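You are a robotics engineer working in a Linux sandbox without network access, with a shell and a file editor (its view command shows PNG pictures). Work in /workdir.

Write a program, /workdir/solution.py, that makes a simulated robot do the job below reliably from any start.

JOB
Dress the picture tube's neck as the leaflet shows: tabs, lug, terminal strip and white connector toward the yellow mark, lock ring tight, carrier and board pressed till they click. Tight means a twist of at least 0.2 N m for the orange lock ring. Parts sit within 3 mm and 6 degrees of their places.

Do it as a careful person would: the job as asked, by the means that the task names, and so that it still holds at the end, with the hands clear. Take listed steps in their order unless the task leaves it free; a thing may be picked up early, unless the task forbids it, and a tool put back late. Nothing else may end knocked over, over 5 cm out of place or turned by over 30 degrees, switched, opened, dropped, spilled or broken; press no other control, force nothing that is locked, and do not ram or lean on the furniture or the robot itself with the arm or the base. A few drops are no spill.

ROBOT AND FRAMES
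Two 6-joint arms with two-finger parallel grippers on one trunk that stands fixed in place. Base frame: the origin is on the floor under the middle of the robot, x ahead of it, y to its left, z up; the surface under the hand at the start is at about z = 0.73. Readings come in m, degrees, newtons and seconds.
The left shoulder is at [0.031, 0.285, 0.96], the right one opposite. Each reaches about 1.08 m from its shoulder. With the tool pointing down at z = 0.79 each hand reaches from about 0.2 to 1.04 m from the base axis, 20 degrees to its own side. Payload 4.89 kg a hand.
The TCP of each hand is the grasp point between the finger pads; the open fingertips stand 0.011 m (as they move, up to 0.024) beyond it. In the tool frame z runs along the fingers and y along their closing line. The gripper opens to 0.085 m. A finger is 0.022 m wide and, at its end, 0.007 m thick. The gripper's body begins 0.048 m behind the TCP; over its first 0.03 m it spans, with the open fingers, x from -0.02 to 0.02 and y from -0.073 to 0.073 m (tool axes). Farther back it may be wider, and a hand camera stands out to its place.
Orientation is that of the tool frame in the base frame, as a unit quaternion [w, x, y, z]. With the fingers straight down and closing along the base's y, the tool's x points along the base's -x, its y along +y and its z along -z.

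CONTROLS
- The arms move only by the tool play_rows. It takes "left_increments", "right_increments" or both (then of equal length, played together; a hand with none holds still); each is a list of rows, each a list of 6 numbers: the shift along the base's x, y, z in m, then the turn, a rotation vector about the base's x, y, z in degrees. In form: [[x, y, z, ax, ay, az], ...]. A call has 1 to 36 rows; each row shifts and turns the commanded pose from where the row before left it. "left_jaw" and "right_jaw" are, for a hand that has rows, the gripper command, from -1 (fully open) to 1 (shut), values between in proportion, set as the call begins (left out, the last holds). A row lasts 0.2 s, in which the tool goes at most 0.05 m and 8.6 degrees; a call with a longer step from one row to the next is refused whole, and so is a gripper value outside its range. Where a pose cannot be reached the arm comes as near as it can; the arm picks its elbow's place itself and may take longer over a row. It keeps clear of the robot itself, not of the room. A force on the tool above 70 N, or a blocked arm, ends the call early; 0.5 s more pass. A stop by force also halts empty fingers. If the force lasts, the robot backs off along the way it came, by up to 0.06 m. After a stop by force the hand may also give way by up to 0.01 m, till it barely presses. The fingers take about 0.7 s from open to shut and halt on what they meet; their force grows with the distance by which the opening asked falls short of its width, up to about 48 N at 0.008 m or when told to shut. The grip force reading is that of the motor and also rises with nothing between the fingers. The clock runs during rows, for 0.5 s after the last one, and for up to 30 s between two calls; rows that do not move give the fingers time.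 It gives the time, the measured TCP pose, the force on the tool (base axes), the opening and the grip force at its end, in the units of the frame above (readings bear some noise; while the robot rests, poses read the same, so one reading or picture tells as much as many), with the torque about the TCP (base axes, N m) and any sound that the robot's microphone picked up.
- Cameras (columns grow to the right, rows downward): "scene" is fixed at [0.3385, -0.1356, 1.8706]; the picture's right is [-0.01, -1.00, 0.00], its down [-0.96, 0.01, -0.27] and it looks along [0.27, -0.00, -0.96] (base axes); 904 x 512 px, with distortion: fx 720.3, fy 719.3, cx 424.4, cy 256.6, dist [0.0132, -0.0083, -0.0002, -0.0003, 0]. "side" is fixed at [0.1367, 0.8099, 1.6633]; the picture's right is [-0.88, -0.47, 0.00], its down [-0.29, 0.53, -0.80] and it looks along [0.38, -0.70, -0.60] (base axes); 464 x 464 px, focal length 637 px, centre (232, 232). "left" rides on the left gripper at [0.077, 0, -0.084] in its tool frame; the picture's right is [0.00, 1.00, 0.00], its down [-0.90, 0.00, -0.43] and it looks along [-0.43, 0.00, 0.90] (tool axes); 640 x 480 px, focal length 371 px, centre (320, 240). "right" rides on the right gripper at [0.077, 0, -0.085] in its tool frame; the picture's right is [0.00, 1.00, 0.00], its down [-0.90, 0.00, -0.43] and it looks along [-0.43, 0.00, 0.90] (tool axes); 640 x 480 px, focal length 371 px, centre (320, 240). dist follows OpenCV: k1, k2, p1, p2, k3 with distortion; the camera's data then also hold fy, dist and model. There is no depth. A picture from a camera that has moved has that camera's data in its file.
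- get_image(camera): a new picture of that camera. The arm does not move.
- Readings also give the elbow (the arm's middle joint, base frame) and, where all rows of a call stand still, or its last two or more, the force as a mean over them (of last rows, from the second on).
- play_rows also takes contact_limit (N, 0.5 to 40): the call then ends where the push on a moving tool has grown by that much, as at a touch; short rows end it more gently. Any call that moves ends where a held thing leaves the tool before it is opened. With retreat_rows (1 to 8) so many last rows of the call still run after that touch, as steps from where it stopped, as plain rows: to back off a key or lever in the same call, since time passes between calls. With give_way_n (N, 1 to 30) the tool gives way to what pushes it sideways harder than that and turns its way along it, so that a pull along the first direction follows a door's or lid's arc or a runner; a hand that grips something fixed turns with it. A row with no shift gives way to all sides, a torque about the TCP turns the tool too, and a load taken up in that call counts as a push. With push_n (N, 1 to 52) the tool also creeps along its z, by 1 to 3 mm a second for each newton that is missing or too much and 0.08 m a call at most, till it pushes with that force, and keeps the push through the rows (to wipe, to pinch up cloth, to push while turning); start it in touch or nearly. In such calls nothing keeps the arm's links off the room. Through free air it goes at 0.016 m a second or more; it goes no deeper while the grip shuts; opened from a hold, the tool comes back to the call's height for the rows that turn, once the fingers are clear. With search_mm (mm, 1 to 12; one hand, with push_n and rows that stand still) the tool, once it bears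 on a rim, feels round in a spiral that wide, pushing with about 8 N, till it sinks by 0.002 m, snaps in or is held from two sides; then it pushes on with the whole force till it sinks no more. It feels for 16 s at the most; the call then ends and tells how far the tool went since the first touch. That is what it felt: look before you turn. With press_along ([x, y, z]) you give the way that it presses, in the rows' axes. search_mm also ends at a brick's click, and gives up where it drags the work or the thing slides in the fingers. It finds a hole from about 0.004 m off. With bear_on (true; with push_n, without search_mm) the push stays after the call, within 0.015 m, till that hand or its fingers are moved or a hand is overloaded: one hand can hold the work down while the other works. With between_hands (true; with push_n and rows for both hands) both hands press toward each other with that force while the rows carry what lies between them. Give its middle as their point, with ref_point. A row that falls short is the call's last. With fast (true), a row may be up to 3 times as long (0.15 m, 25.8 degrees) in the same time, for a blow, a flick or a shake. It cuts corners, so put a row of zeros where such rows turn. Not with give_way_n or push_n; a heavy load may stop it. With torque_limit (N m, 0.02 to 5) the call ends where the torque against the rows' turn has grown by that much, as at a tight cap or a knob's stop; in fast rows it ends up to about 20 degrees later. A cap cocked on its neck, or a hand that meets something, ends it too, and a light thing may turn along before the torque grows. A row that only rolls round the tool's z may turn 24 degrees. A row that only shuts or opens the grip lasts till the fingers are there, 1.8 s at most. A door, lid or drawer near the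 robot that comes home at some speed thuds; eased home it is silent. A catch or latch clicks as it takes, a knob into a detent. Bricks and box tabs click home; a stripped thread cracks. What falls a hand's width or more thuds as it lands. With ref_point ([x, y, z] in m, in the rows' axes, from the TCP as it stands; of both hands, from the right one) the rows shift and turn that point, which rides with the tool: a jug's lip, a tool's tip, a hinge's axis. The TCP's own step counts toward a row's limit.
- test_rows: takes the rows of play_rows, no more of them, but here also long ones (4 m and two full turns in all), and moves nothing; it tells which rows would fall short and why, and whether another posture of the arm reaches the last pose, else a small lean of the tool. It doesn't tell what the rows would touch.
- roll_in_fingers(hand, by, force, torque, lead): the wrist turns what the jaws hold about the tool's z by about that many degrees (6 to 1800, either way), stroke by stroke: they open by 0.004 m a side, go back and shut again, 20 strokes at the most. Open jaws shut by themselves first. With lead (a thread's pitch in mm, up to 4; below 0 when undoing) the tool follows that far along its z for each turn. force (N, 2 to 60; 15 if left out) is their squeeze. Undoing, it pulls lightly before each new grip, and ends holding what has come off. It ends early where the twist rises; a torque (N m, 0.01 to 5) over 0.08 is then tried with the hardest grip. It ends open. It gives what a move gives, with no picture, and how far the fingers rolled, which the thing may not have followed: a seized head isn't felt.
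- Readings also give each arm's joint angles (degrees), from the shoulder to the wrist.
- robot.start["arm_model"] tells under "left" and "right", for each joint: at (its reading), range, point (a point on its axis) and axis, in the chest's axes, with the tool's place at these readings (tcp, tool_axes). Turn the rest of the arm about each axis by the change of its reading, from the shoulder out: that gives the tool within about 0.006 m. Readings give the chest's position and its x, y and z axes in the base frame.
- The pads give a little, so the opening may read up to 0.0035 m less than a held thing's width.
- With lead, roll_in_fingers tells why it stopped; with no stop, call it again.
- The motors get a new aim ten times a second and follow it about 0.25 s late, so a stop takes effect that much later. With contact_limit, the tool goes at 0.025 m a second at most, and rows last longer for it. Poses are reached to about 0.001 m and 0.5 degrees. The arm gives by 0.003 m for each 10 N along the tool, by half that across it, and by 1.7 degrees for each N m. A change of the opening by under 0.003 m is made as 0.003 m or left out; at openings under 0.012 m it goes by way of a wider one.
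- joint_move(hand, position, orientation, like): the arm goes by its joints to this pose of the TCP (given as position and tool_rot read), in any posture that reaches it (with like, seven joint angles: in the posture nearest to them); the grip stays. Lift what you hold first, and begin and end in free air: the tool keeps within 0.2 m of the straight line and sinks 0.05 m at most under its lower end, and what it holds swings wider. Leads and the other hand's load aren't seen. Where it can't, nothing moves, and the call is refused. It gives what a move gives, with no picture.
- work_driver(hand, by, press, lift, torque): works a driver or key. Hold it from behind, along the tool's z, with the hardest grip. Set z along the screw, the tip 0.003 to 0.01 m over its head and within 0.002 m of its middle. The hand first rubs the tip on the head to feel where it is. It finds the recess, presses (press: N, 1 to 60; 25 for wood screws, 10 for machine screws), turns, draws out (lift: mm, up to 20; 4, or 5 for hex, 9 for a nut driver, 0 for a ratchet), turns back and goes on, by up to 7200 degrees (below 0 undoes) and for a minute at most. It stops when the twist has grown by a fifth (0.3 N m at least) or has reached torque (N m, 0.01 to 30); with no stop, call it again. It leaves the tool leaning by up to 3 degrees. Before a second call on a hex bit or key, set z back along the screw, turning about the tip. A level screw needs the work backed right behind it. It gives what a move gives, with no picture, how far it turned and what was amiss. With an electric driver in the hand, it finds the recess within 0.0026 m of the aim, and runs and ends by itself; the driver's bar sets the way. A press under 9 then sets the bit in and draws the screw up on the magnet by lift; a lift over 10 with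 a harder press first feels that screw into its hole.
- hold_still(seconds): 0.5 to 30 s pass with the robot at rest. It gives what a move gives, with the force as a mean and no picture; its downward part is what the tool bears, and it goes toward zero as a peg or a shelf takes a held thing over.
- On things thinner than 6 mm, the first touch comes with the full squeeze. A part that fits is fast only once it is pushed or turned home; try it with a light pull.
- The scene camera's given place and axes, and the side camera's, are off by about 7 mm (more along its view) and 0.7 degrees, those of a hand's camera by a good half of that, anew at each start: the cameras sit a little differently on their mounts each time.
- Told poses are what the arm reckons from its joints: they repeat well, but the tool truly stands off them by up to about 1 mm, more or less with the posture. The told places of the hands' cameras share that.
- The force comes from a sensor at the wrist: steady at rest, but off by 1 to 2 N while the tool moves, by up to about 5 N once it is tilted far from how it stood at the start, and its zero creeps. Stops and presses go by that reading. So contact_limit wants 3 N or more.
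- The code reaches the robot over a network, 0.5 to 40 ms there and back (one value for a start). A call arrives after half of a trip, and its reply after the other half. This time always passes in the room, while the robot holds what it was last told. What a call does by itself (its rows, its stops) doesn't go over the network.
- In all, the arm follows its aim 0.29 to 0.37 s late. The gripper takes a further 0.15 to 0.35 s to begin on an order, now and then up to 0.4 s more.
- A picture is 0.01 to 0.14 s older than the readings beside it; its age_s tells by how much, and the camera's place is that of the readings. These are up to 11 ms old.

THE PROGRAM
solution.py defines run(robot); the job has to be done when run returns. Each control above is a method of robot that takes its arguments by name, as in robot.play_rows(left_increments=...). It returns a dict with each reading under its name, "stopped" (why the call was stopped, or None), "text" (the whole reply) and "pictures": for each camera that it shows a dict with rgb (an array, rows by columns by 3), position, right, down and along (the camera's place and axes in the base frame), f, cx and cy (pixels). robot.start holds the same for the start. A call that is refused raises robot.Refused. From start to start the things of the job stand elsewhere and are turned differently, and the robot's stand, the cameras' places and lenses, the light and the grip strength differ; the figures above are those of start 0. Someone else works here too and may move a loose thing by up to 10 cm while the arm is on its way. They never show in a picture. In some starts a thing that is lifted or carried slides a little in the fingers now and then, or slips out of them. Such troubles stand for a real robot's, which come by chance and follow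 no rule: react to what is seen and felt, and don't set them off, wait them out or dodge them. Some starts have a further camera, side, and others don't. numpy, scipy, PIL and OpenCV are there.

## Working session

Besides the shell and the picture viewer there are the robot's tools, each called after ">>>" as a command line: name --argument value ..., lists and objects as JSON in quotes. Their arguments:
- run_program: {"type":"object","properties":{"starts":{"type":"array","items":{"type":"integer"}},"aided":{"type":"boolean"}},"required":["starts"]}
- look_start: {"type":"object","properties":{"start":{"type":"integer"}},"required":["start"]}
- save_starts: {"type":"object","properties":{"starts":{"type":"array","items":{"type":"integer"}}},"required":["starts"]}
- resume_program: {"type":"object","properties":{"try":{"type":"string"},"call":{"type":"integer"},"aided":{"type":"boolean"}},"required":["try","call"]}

Start 0 reads:
time_s: 0.0
left_position: [0.5308, 0.1804, 1.1826]
left_tool_rot: [0.0, 0.0, 1.0, 0.0]
left_force: [0.0, 0.0, 0.0]
left_ft_torque: [0.0, 0.0, 0.0]
left_gripper_width: 0.0852
left_grip_force: 0.0
left_joint angles: [12.3, 2.9, 0.0, 81.3, 84.1, 90.0, 12.3]
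left_elbow: [0.0789, 0.4089, 1.3838]
right_position: [0.5039, -0.3212, 1.1514]
right_tool_rot: [0.0, -0.001, 1.0, 0.0]
right_force: [0.0, 0.0, 0.0]
right_ft_torque: [0.0, 0.0, 0.0]
right_gripper_width: 0.0852
right_grip_force: 0.1
right_joint angles: [-4.6, -7.8, 0.0, 96.0, 88.2, 90.0, -4.7]
right_elbow: [0.0029, -0.4079, 1.381]
chest position: [0.0002, -0.0001, 0.9602]
chest axes: [[1.0, 0.0004, 0.0], [-0.0004, 1.0, 0.0], [0.0, 0.0, 1.0]]
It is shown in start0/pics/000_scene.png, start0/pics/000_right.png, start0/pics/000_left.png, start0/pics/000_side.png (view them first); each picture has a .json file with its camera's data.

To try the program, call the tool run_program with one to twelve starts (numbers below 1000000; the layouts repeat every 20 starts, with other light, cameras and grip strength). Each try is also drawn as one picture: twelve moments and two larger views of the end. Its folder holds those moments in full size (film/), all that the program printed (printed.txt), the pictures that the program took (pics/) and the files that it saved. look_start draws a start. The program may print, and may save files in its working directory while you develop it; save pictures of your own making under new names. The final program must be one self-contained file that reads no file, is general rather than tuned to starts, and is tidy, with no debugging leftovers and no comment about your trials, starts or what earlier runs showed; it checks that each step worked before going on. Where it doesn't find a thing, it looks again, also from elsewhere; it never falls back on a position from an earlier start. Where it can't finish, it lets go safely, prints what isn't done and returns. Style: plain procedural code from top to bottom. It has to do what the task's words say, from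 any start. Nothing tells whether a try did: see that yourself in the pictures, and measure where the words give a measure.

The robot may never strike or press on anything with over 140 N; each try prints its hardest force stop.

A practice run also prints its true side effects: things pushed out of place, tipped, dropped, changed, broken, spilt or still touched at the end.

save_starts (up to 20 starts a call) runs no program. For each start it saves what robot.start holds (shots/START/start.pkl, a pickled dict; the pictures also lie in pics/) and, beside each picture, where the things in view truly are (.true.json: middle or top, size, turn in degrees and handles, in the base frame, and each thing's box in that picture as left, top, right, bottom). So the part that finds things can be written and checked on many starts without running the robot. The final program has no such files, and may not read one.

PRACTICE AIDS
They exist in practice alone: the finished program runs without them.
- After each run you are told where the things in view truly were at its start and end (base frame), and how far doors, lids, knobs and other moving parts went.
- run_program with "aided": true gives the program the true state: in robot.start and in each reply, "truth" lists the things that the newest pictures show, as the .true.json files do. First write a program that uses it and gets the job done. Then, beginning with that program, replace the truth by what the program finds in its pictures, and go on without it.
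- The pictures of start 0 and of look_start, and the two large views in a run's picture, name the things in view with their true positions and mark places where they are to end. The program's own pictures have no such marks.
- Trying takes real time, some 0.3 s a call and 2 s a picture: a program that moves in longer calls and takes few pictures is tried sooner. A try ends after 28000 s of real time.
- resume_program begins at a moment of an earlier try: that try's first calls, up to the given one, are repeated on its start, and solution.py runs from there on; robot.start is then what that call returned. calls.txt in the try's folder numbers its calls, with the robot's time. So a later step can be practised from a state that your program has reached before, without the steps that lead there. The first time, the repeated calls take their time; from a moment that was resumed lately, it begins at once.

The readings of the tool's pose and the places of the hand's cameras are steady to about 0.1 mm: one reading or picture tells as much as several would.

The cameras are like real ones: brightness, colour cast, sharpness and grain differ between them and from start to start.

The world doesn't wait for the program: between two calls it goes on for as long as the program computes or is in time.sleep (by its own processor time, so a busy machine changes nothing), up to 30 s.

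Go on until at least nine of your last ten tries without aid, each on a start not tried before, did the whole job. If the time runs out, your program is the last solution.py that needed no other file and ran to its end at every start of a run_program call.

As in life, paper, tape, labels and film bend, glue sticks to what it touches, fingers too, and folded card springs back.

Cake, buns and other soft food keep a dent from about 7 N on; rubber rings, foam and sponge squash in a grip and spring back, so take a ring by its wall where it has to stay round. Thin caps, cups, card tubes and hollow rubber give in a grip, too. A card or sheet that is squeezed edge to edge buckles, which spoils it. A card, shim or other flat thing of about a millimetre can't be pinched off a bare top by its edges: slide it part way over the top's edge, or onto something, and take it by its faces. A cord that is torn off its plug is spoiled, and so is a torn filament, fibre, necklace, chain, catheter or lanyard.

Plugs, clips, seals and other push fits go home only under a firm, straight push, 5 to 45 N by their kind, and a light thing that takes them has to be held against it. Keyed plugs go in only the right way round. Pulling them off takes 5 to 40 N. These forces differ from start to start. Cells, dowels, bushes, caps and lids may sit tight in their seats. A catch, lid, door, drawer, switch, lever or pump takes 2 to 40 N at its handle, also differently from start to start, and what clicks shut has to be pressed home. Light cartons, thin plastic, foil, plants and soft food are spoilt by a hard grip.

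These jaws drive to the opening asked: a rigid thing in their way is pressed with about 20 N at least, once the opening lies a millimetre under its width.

```bash
cd /workdir; ls -laR . | head -50; for f in start0/pics/*.json; do echo $f; cat $f; echo; done; nproc; free -g; python3 -V
```

```text
.:
total 16
drwxr-xr-x  4 agent agent 4096 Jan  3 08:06 .
drwxr-xr-x 22 root  root  4096 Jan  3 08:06 ..
drwxr-xr-x  2 agent agent 4096 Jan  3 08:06 pics
drwxr-xr-x  3 agent agent 4096 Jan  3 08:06 start0

./pics:
total 8
drwxr-xr-x 2 agent agent 4096 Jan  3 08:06 .
drwxr-xr-x 4 agent agent 4096 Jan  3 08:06 ..

./start0:
total 12
drwxr-xr-x 3 agent agent 4096 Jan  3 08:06 .
drwxr-xr-x 4 agent agent 4096 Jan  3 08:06 ..
drwxr-xr-x 2 agent agent 4096 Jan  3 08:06 pics

./start0/pics:
total 1740
drwxr-xr-x 2 agent agent   4096 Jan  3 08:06 .
drwxr-xr-x 3 agent agent   4096 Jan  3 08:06 ..
-rw-r--r-- 1 agent agent    194 Jan  1  1970 000_left.json
-rw-r--r-- 1 agent agent 382137 Jan  1  1970 000_left.png
-rw-r--r-- 1 agent agent    189 Jan  1  1970 000_right.json
-rw-r--r-- 1 agent agent 471345 Jan  1  1970 000_right.png
-rw-r--r-- 1 agent agent    279 Jan  1  1970 000_scene.json
-rw-r--r-- 1 agent agent 568832 Jan  1  1970 000_scene.png
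-rw-r--r-- 1 agent agent    199 Jan  1  1970 000_side.json
-rw-r--r-- 1 agent agent 324285 Jan  1  1970 000_side.png
start0/pics/000_left.json
{"position": [0.4551, 0.1808, 1.2663], "right": [-0.0008, 1.0, -0.0004], "down": [0.9026, 0.0009, 0.4305], "along": [0.4305, -0.0, -0.9026], "f": 370.6, "cx": 320.0, "cy": 240.0, "age_s": 0.045}
start0/pics/000_right.json
{"position": [0.4265, -0.3223, 1.2355], "right": [-0.0013, 1.0, 0.0], "down": [0.9028, 0.0012, 0.43], "along": [0.43, 0.0006, -0.9028], "f": 370.6, "cx": 320.0, "cy": 240.0, "age_s": 0.033}
start0/pics/000_scene.json
{"position": [0.3385, -0.1356, 1.8706], "right": [-0.0146, -0.9999, 0.0], "down": [-0.9632, 0.014, -0.2683], "along": [0.2683, -0.0039, -0.9633], "f": 720.3, "cx": 424.4, "cy": 256.6, "fy": 719.3, "dist": [0.0132, -0.0083, -0.0002, -0.0003, 0], "model": "radial", "age_s": 0.017}
start0/pics/000_side.json
{"position": [0.1367, 0.8099, 1.6633], "right": [-0.8812, -0.4728, 0.0], "down": [-0.2859, 0.5328, -0.7965], "along": [0.3766, -0.7018, -0.6047], "f": 637.4, "cx": 232.0, "cy": 232.0, "age_s": 0.029}
2
               total        used        free      shared  buff/cache   available
Mem:               3           0           3           0           0           3
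Swap:              0           0           0
Python 3.13.15
```

View /workdir/start0/pics/000_scene.png

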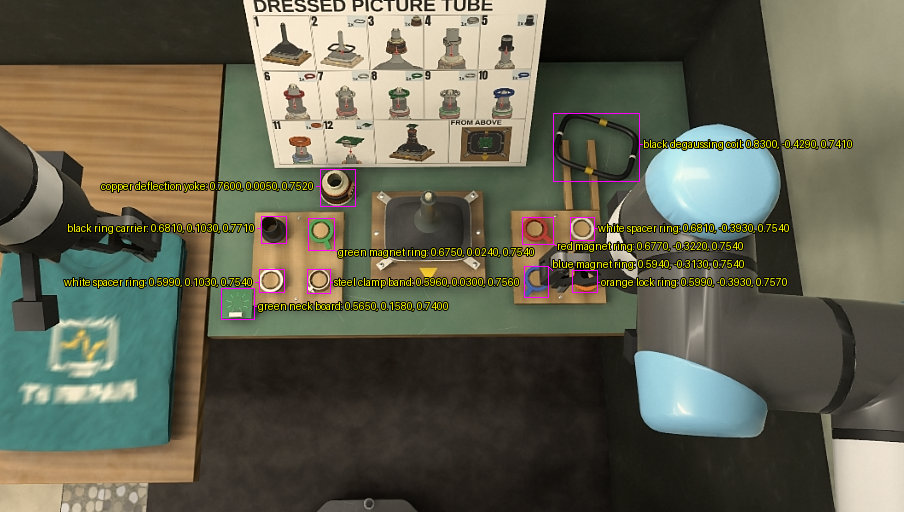

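View /workdir/start0/pics/000_right.png

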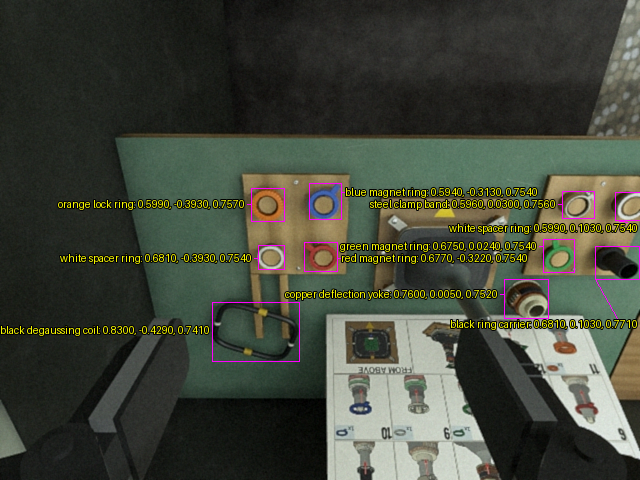

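View /workdir/start0/pics/000_left.png

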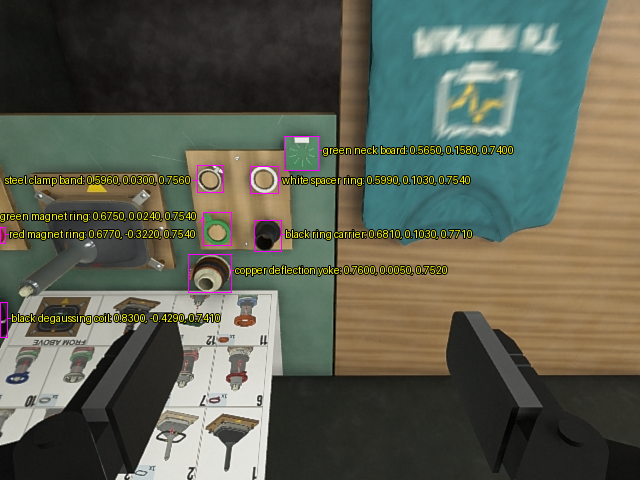

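View /workdir/start0/pics/000_side.png

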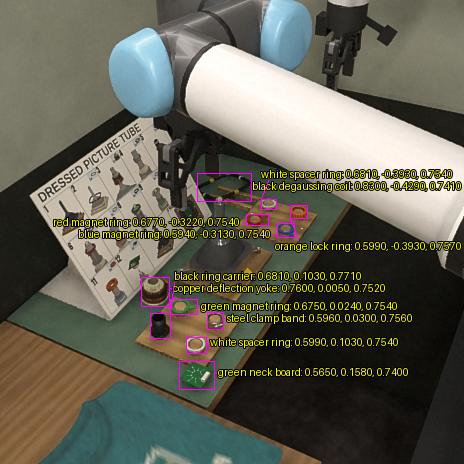

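>>> save_starts --starts '[0,1,2,3,4,5,6,7,8,9,10,11,12,13,14,15,16,17,18,19]'

```text
shots/0: start.pkl, pics/000_scene.true.json, pics/000_right.true.json, pics/000_left.true.json, pics/000_side.true.json
shots/1: start.pkl, pics/000_scene.true.json, pics/000_right.true.json, pics/000_left.true.json, pics/000_side.true.json
shots/2: start.pkl, pics/000_scene.true.json, pics/000_right.true.json, pics/000_left.true.json, pics/000_side.true.json
shots/3: start.pkl, pics/000_scene.true.json, pics/000_right.true.json, pics/000_left.true.json, pics/000_side.true.json
shots/4: start.pkl, pics/000_scene.true.json, pics/000_right.true.json, pics/000_left.true.json, pics/000_side.true.json
shots/5: start.pkl, pics/000_scene.true.json, pics/000_right.true.json, pics/000_left.true.json, pics/000_side.true.json
shots/6: start.pkl, pics/000_scene.true.json, pics/000_right.true.json, pics/000_left.true.json, pics/000_side.true.json
shots/7: start.pkl, pics/000_scene.true.json, pics/000_right.true.json, pics/000_left.true.json, pics/000_side.true.json
shots/8: start.pkl, pics/000_scene.true.json, pics/000_right.true.json, pics/000_left.true.json, pics/000_side.true.json
shots/9: start.pkl, pics/000_scene.true.json, pics/000_right.true.json, pics/000_left.true.json, pics/000_side.true.json
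shots/10: start.pkl, pics/000_scene.true.json, pics/000_right.true.json, pics/000_left.true.json, pics/000_side.true.json
shots/11: start.pkl, pics/000_scene.true.json, pics/000_right.true.json, pics/000_left.true.json, pics/000_side.true.json
shots/12: start.pkl, pics/000_scene.true.json, pics/000_right.true.json, pics/000_left.true.json, pics/000_side.true.json
shots/13: start.pkl, pics/000_scene.true.json, pics/000_right.true.json, pics/000_left.true.json, pics/000_side.true.json
shots/14: start.pkl, pics/000_scene.true.json, pics/000_right.true.json, pics/000_left.true.json, pics/000_side.true.json
shots/15: start.pkl, pics/000_scene.true.json, pics/000_right.true.json, pics/000_left.true.json, pics/000_side.true.json
shots/16: start.pkl, pics/000_scene.true.json, pics/000_right.true.json, pics/000_left.true.json, pics/000_side.true.json
shots/17: start.pkl, pics/000_scene.true.json, pics/000_right.true.json, pics/000_left.true.json, pics/000_side.true.json
shots/18: start.pkl, pics/000_scene.true.json, pics/000_right.true.json, pics/000_left.true.json, pics/000_side.true.json
shots/19: start.pkl, pics/000_scene.true.json, pics/000_right.true.json, pics/000_left.true.json, pics/000_side.true.json
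```

>>> look_start --start 0

```text
time_s: 0.0
left_position: [0.5308, 0.1804, 1.1826]
left_tool_rot: [0.0, 0.0, 1.0, 0.0]
left_force: [0.0, 0.0, 0.0]
left_ft_torque: [0.0, 0.0, 0.0]
left_gripper_width: 0.0852
left_grip_force: 0.0
left_joint angles: [12.3, 2.9, 0.0, 81.3, 84.1, 90.0, 12.3]
left_elbow: [0.0789, 0.4089, 1.3838]
right_position: [0.5039, -0.3212, 1.1514]
right_tool_rot: [0.0, -0.001, 1.0, 0.0]
right_force: [0.0, 0.0, 0.0]
right_ft_torque: [0.0, 0.0, 0.0]
right_gripper_width: 0.0852
right_grip_force: 0.1
right_joint angles: [-4.6, -7.8, 0.0, 96.0, 88.2, 90.0, -4.7]
right_elbow: [0.0029, -0.4079, 1.381]
chest position: [0.0002, -0.0001, 0.9602]
chest axes: [[1.0, 0.0004, 0.0], [-0.0004, 1.0, 0.0], [0.0, 0.0, 1.0]]
pictures: runs/002_start0/pics/000_scene.png, runs/002_start0/pics/000_right.png, runs/002_start0/pics/000_left.png, runs/002_start0/pics/000_side.png
```

```bash
cd /workdir; ls shots/0 shots/0/pics; cat shots/0/pics/000_scene.true.json; echo; python3 -c "
import pickle
s=pickle.load(open('shots/0/start.pkl','rb'))
for k,v in s.items():
    if k=='pictures':
        for c,p in v.items(): print(c,{a:(b if a!='rgb' else b.shape) for a,b in p.items()})
    else: print(k,v)
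"; python3 -c "import cv2,scipy,numpy;print(cv2.__version__,scipy.__version__,numpy.__version__)"; pip list 2>/dev/null
```

```text
shots/0:
pics
start.pkl

shots/0/pics:
000_left.json
000_left.png
000_left.true.json
000_right.json
000_right.png
000_right.true.json
000_scene.json
000_scene.png
000_scene.true.json
000_side.json
000_side.png
000_side.true.json
{"time_s": 0.0, "things": [{"name": "black degaussing coil", "centre": [0.83, -0.429, 0.741], "size": [0.14, 0.111, 0.014], "yaw": -110.0, "tilt": 7, "foot_top_z": [0.727, 0.755], "box": [553, 113, 639, 181]}, {"name": "copper deflection yoke", "centre": [0.76, 0.005, 0.752], "size": [0.059, 0.059, 0.044], "yaw": -20.0, "tilt": 0, "foot_top_z": [0.73, 0.774], "box": [320, 169, 355, 206]}, {"name": "steel clamp band", "centre": [0.596, 0.03, 0.756], "size": [0.034, 0.04, 0.008], "yaw": -130.0, "tilt": 0, "foot_top_z": [0.752, 0.76], "box": [307, 269, 330, 293]}, {"name": "red magnet ring", "centre": [0.677, -0.322, 0.754], "size": [0.042, 0.055, 0.005], "yaw": -40.0, "tilt": 0, "foot_top_z": [0.752, 0.757], "box": [522, 217, 553, 244]}, {"name": "white spacer ring", "centre": [0.599, 0.103, 0.754], "size": [0.039, 0.039, 0.005], "yaw": -90.0, "tilt": 0, "foot_top_z": [0.752, 0.757], "box": [259, 269, 284, 292]}, {"name": "green magnet ring", "centre": [0.675, 0.024, 0.754], "size": [0.042, 0.055, 0.005], "yaw": -65.0, "tilt": 0, "foot_top_z": [0.752, 0.757], "box": [308, 218, 334, 250]}, {"name": "white spacer ring", "centre": [0.681, -0.393, 0.754], "size": [0.039, 0.039, 0.005], "yaw": -90.0, "tilt": 0, "foot_top_z": [0.752, 0.757], "box": [570, 217, 594, 240]}, {"name": "blue magnet ring", "centre": [0.594, -0.313, 0.754], "size": [0.042, 0.055, 0.005], "yaw": -125.0, "tilt": 0, "foot_top_z": [0.752, 0.757], "box":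 [524, 266, 548, 297]}, {"name": "black ring carrier", "centre": [0.681, 0.103, 0.771], "size": [0.041, 0.041, 0.038], "yaw": 90.0, "tilt": 0, "foot_top_z": [0.752, 0.79], "box": [261, 216, 286, 243]}, {"name": "orange lock ring", "centre": [0.599, -0.393, 0.757], "size": [0.044, 0.044, 0.01], "yaw": 90.0, "tilt": 0, "foot_top_z": [0.752, 0.762], "box": [572, 270, 597, 292]}, {"name": "green neck board", "centre": [0.565, 0.158, 0.74], "size": [0.048, 0.048, 0.021], "yaw": -90.0, "tilt": 0, "foot_top_z": [0.73, 0.751], "box": [221, 288, 254, 319]}]}
stopped None
text time_s: 0.0
left_position: [0.5308, 0.1804, 1.1826]
left_tool_rot: [0.0, 0.0, 1.0, 0.0]
left_force: [0.0, 0.0, 0.0]
left_ft_torque: [0.0, 0.0, 0.0]
left_gripper_width: 0.0852
left_grip_force: 0.0
left_joint angles: [12.3, 2.9, 0.0, 81.3, 84.1, 90.0, 12.3]
left_elbow: [0.0789, 0.4089, 1.3838]
right_position: [0.5039, -0.3212, 1.1514]
right_tool_rot: [0.0, -0.001, 1.0, 0.0]
right_force: [0.0, 0.0, 0.0]
right_ft_torque: [0.0, 0.0, 0.0]
right_gripper_width: 0.0852
right_grip_force: 0.1
right_joint angles: [-4.6, -7.8, 0.0, 96.0, 88.2, 90.0, -4.7]
right_elbow: [0.0029, -0.4079, 1.381]
chest position: [0.0002, -0.0001, 0.9602]
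chest axes: [[1.0, 0.0004, 0.0], [-0.0004, 1.0, 0.0], [0.0, 0.0, 1.0]]
time_s 0.0
left_position [0.5308, 0.1804, 1.1826]
left_tool_rot [0.0, 0.0, 1.0, 0.0]
left_force [0.0, 0.0, 0.0]
left_ft_torque [0.0, 0.0, 0.0]
left_gripper_width 0.0852
left_grip_force 0.0
left_joint angles [12.3, 2.9, 0.0, 81.3, 84.1, 90.0, 12.3]
left_elbow [0.0789, 0.4089, 1.3838]
right_position [0.5039, -0.3212, 1.1514]
right_tool_rot [0.0, -0.001, 1.0, 0.0]
right_force [0.0, 0.0, 0.0]
right_ft_torque [0.0, 0.0, 0.0]
right_gripper_width 0.0852
right_grip_force 0.1
right_joint angles [-4.6, -7.8, 0.0, 96.0, 88.2, 90.0, -4.7]
right_elbow [0.0029, -0.4079, 1.381]
chest position [0.0002, -0.0001, 0.9602]
chest axes [[1.0, 0.0004, 0.0], [-0.0004, 1.0, 0.0], [0.0, 0.0, 1.0]]
scene {'position': array([ 0.3385, -0.1356,  1.8706]), 'right': array([-0.0146, -0.9999,  0.    ]), 'down': array([-0.9632,  0.014 , -0.2683]), 'along': array([ 0.2683, -0.0039, -0.9633]), 'f': 720.3, 'cx': 424.4, 'cy': 256.6, 'fy': 719.3, 'dist': array([ 0.0132, -0.0083, -0.0002, -0.0003,  0.    ]), 'model': 'radial', 'age_s': 0.017, 'rgb': (512, 904, 3)}
right {'position': array([ 0.4265, -0.3223,  1.2355]), 'right': array([-0.0013,  1.    ,  0.    ]), 'down': array([0.9028, 0.0012, 0.43  ]), 'along': array([ 4.300e-01,  6.000e-04, -9.028e-01]), 'f': 370.6, 'cx': 320.0, 'cy': 240.0, 'age_s': 0.033, 'rgb': (480, 640, 3)}
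left {'position': array([0.4551, 0.1808, 1.2663]), 'right': array([-8.e-04,  1.e+00, -4.e-04]), 'down': array([9.026e-01, 9.000e-04, 4.305e-01]), 'along': array([ 0.4305, -0.    , -0.9026]), 'f': 370.6, 'cx': 320.0, 'cy': 240.0, 'age_s': 0.045, 'rgb': (480, 640, 3)}
side {'position': array([0.1367, 0.8099, 1.6633]), 'right': array([-0.8812, -0.4728,  0.    ]), 'down': array([-0.2859,  0.5328, -0.7965]), 'along': array([ 0.3766, -0.7018, -0.6047]), 'f': 637.4, 'cx': 232.0, 'cy': 232.0, 'age_s': 0.029, 'rgb': (464, 464, 3)}
arm_model {'left': {'at': [12.3, 2.85, 0.0, 81.27, 84.15, 90.0, 12.32], 'range': [[-170.0, 170.0], [-95.0, 112.0], [0.0, 0.0], [2.0, 164.0], [-66.0, 273.0], [-170.0, 170.0], [-175.0, 175.0]], 'point': [[0.06, 0.42, 0.0], [0.0306, 0.2852, 0.0], [0.0306, 0.2852, 0.0], [0.0792, 0.4087, 0.4245], [0.4602, 0.3256, 0.4646], [0.4331, 0.2015, 0.4646], [0.5308, 0.1802, 0.3646]], 'axis': [[0.0, 0.0, -1.0], [0.213, 0.977, 0.0], [0.0, 0.0, 0.0], [0.213, 0.977, 0.0], [-0.213, -0.977, 0.0], [0.977, -0.213, 0.0004], [-0.0004, 0.0001, 1.0]], 'slides': [False, False, False, False, False, False, False], 'tcp': [0.5309, 0.1802, 0.2226], 'tool_axes': [[-1.0, -0.0004, -0.0004], [-0.0004, 1.0, -0.0001], [0.0004, -0.0001, -1.0]]}, 'right': {'at': [-4.62, -7.76, 0.0, 95.96, 88.2, 89.98, -4.68], 'range': [[-170.0, 170.0], [-95.0, 112.0], [0.0, 0.0], [2.0, 164.0], [-66.0, 273.0], [-170.0, 170.0], [-175.0, 175.0]], 'point': [[0.06, -0.42, 0.0], [0.0711, -0.2825, 0.0], [0.0711, -0.2825, 0.0], [0.0033, -0.4084, 0.4211], [0.3939, -0.44, 0.4334], [0.4041, -0.3134, 0.4334], [0.5038, -0.3214, 0.3334]], 'axis': [[0.0, 0.0, 1.0], [0.0806, 0.9967, 0.0], [0.0, 0.0, 0.0], [0.0806, 0.9967, 0.0], [-0.0806, -0.9967, 0.0], [-0.9967, 0.0806, 0.0], [0.0, 0.0004, -1.0]], 'slides': [False, False, False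, False, False, False, False], 'tcp': [0.5038, -0.3214, 0.1914], 'tool_axes': [[-1.0, -0.0009, 0.0], [-0.0009, 1.0, 0.0004], [0.0, 0.0004, -1.0]]}}
4.12.0 1.16.1 2.3.5
```

```bash
cd /workdir; mkdir -p tmp; python3 -c "
from PIL import Image
im=Image.open('shots/0/pics/000_scene.png').crop((235,0,555,175)).resize((1600,875),Image.LANCZOS); im.save('tmp/a.png')
im=Image.open('shots/0/pics/000_scene.png').crop((210,100,660,330)).resize((1800,920),Image.LANCZOS); im.save('tmp/b.png')
"
```

```text
(no output)
```

View /workdir/tmp/a.png

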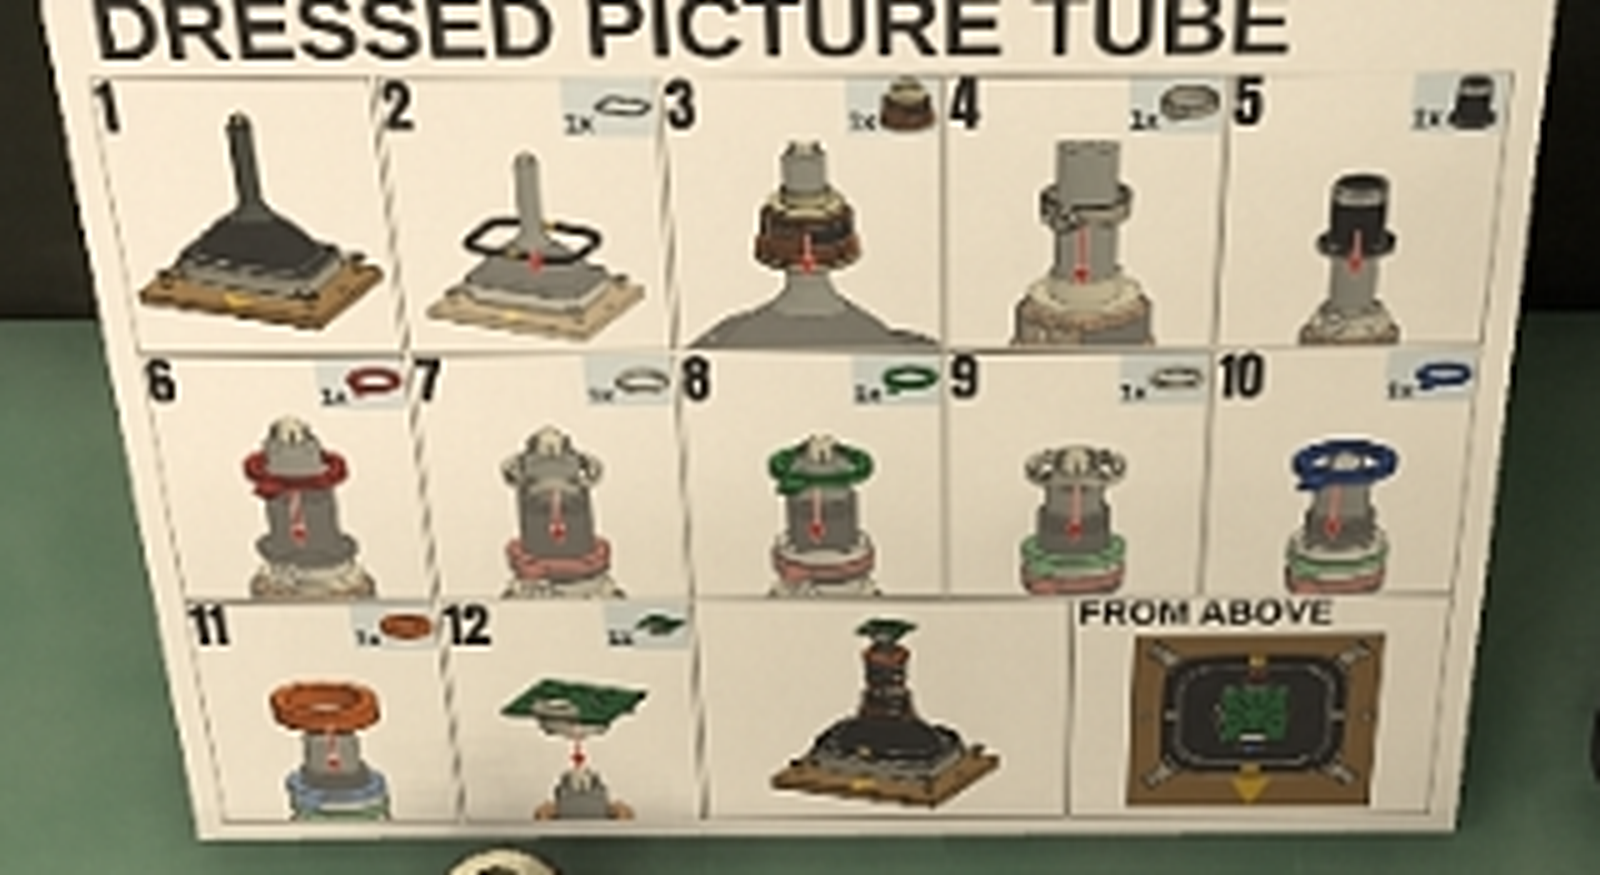

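View /workdir/tmp/b.png

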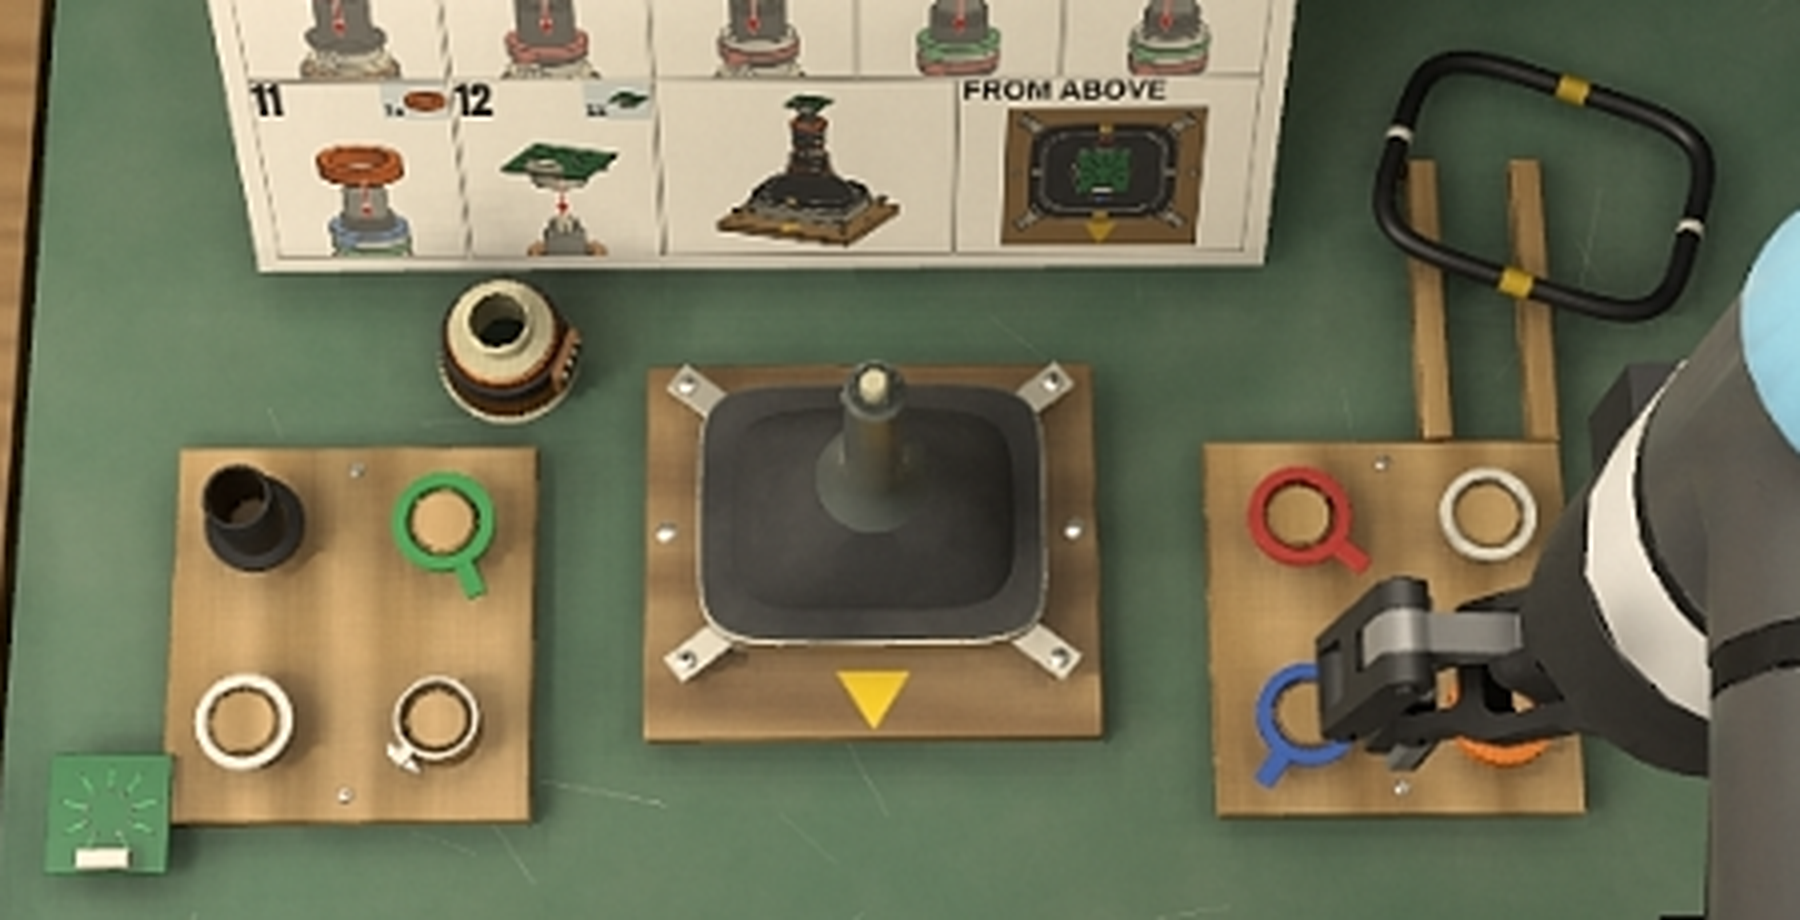

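```bash
cd /workdir; python3 -c "
from PIL import Image,ImageDraw
for k in range(2):
    W=Image.new('RGB',(3*640,4*380))
    for i in range(10):
        s=k*10+i
        im=Image.open(f'shots/{s}/pics/000_scene.png'); print(s,im.size)
        im=im.crop((120,0,760,380)); ImageDraw.Draw(im).text((5,5),str(s),fill=(255,255,0))
        W.paste(im,((i%3)*640,(i//3)*380))
    W.save(f'tmp/all{k}.png')
"
python3 -c "
import json,pickle
for s in range(20):
    st=pickle.load(open(f'shots/{s}/start.pkl','rb'))
    p=st['pictures']['scene']
    print(s,list(st['pictures']),st['left_position'],st['right_position'],st['chest position'],p['position'],p['along'],p['f'], st['pictures']['left']['f'])
"
```

```text
0 (904, 512)
1 (904, 512)
2 (904, 512)
3 (904, 512)
4 (904, 512)
5 (904, 512)
6 (904, 512)
7 (904, 512)
8 (904, 512)
9 (904, 512)
10 (904, 512)
11 (904, 512)
12 (904, 512)
13 (904, 512)
14 (904, 512)
15 (904, 512)
16 (904, 512)
17 (904, 512)
18 (904, 512)
19 (904, 512)
0 ['scene', 'right', 'left', 'side'] [0.5308, 0.1804, 1.1826] [0.5039, -0.3212, 1.1514] [0.0002, -0.0001, 0.9602] [ 0.3385 -0.1356  1.8706] [ 0.2683 -0.0039 -0.9633] 720.3 370.6
1 ['scene', 'right', 'left', 'side'] [0.5509, 0.105, 1.0925] [0.4712, -0.3039, 1.197] [-0.0, -0.0002, 0.9601] [ 0.2302 -0.0841  1.8261] [ 0.3018 -0.0904 -0.9491] 720.3 370.6
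2 ['scene', 'right', 'left', 'side'] [0.5263, 0.194, 1.1326] [0.4774, -0.2935, 1.1332] [-0.0002, 0.0001, 0.9599] [ 0.3059 -0.356   1.8717] [ 0.346   0.178  -0.9212] 720.3 370.6
3 ['scene', 'right', 'left', 'side'] [0.5371, 0.1609, 1.1496] [0.6199, -0.3834, 1.1455] [-0.0001, 0.0001, 0.9601] [ 0.3139 -0.1991  1.8544] [ 0.2946  0.0633 -0.9535] 720.3 370.6
4 ['scene', 'right', 'left', 'side'] [0.5473, 0.1213, 1.1162] [0.5461, -0.3081, 1.1635] [0.0, -0.0, 0.9602] [0.7759 0.1235 2.2435] [-0.0563 -0.2095 -0.9762] 720.3 370.6
5 ['scene', 'right', 'left', 'side'] [0.542, 0.1439, 1.1099] [0.599, -0.3943, 1.0998] [-0.0001, -0.0, 0.9598] [ 0.6906 -0.2656  1.9073] [ 0.0231  0.1316 -0.991 ] 666.6 370.6
6 ['scene', 'right', 'left', 'side'] [0.5992, 0.2211, 1.0953] [0.5968, -0.3929, 1.1062] [-0.0002, -0.0001, 0.9599] [0.2691 0.0085 1.8332] [ 0.3606 -0.1117 -0.926 ] 670.6 370.6
7 ['scene', 'right', 'left', 'side'] [0.5517, 0.0985, 1.0987] [0.538, -0.3589, 1.1498] [0.0001, 0.0, 0.9599] [ 0.812  -0.2817  1.924 ] [-0.2032  0.0409 -0.9783] 618.3 370.6
8 ['scene', 'right', 'left', 'side'] [0.4715, 0.0514, 1.1117] [0.4935, -0.3355, 1.0975] [0.0001, 0.0, 0.9601] [ 0.743  -0.0544  1.8889] [-0.1309 -0.1324 -0.9825] 720.3 370.6
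9 ['scene', 'right', 'left', 'side'] [0.547, 0.1226, 1.1297] [0.5741, -0.3149, 1.0938] [-0.0001, -0.0001, 0.9601] [ 0.3392 -0.0993  1.8493] [ 0.2841 -0.0533 -0.9573] 653.3 370.6
10 ['scene', 'right', 'left', 'side'] [0.4728, 0.0361, 1.1048] [0.4532, -0.4187, 1.1499] [0.0002, 0.0, 0.96] [ 0.7893 -0.4391  1.9007] [-0.1765  0.131  -0.9756] 526.6 370.6
11 ['scene', 'right', 'left', 'side'] [0.5437, 0.137, 1.1024] [0.5031, -0.4283, 1.1602] [0.0, -0.0002, 0.9599] [ 0.8038 -0.0166  1.8751] [-0.2066 -0.1965 -0.9585] 633.4 370.6
12 ['scene', 'right', 'left', 'side'] [0.5265, 0.1946, 1.1361] [0.5119, -0.2284, 1.1147] [-0.0001, -0.0001, 0.96] [ 0.8736 -0.1944  1.8983] [-0.2108  0.0763 -0.9745] 537.1 370.6
13 ['scene', 'right', 'left', 'side'] [0.5435, 0.1342, 1.0934] [0.5322, -0.2696, 1.1348] [-0.0001, 0.0001, 0.96] [0.3664 0.0636 1.828 ] [ 0.2546 -0.2411 -0.9365] 581.5 370.6
14 ['scene', 'right', 'left', 'side'] [0.5379, 0.1578, 1.1429] [0.482, -0.3487, 1.1451] [0.0001, -0.0001, 0.9599] [ 0.8538 -0.3653  1.8958] [-0.1991  0.1475 -0.9688] 500.7 370.6
15 ['scene', 'right', 'left', 'side'] [0.5443, 0.1341, 1.1116] [0.5327, -0.329, 1.1465] [-0.0001, -0.0001, 0.96] [ 0.3128 -0.0226  1.8588] [ 0.3008 -0.1365 -0.9439] 626.2 370.6
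16 ['scene', 'right', 'left', 'side'] [0.4639, 0.0984, 1.1911] [0.5382, -0.3433, 1.1102] [-0.0001, 0.0001, 0.9601] [ 0.1326 -0.0887  2.1837] [ 0.3596 -0.0419 -0.9322] 720.3 370.6
17 ['scene', 'right', 'left', 'side'] [0.5471, 0.1228, 1.1043] [0.549, -0.2716, 1.1526] [-0.0, -0.0002, 0.96] [ 0.2769 -0.0979  1.83  ] [ 0.3115 -0.0368 -0.9495] 720.3 370.6
18 ['scene', 'right', 'left', 'side'] [0.5358, 0.166, 1.1449] [0.4807, -0.2873, 1.1968] [0.0, -0.0001, 0.9601] [0.3185 0.0229 1.8507] [ 0.2988 -0.1783 -0.9375] 615.4 370.6
19 ['scene', 'right', 'left', 'side'] [0.5528, 0.0876, 1.1264] [0.451, -0.3327, 1.1648] [0.0, 0.0001, 0.96] [ 0.2888 -0.1032  1.894 ] [ 0.2621 -0.0505 -0.9637] 708.0 370.6
```

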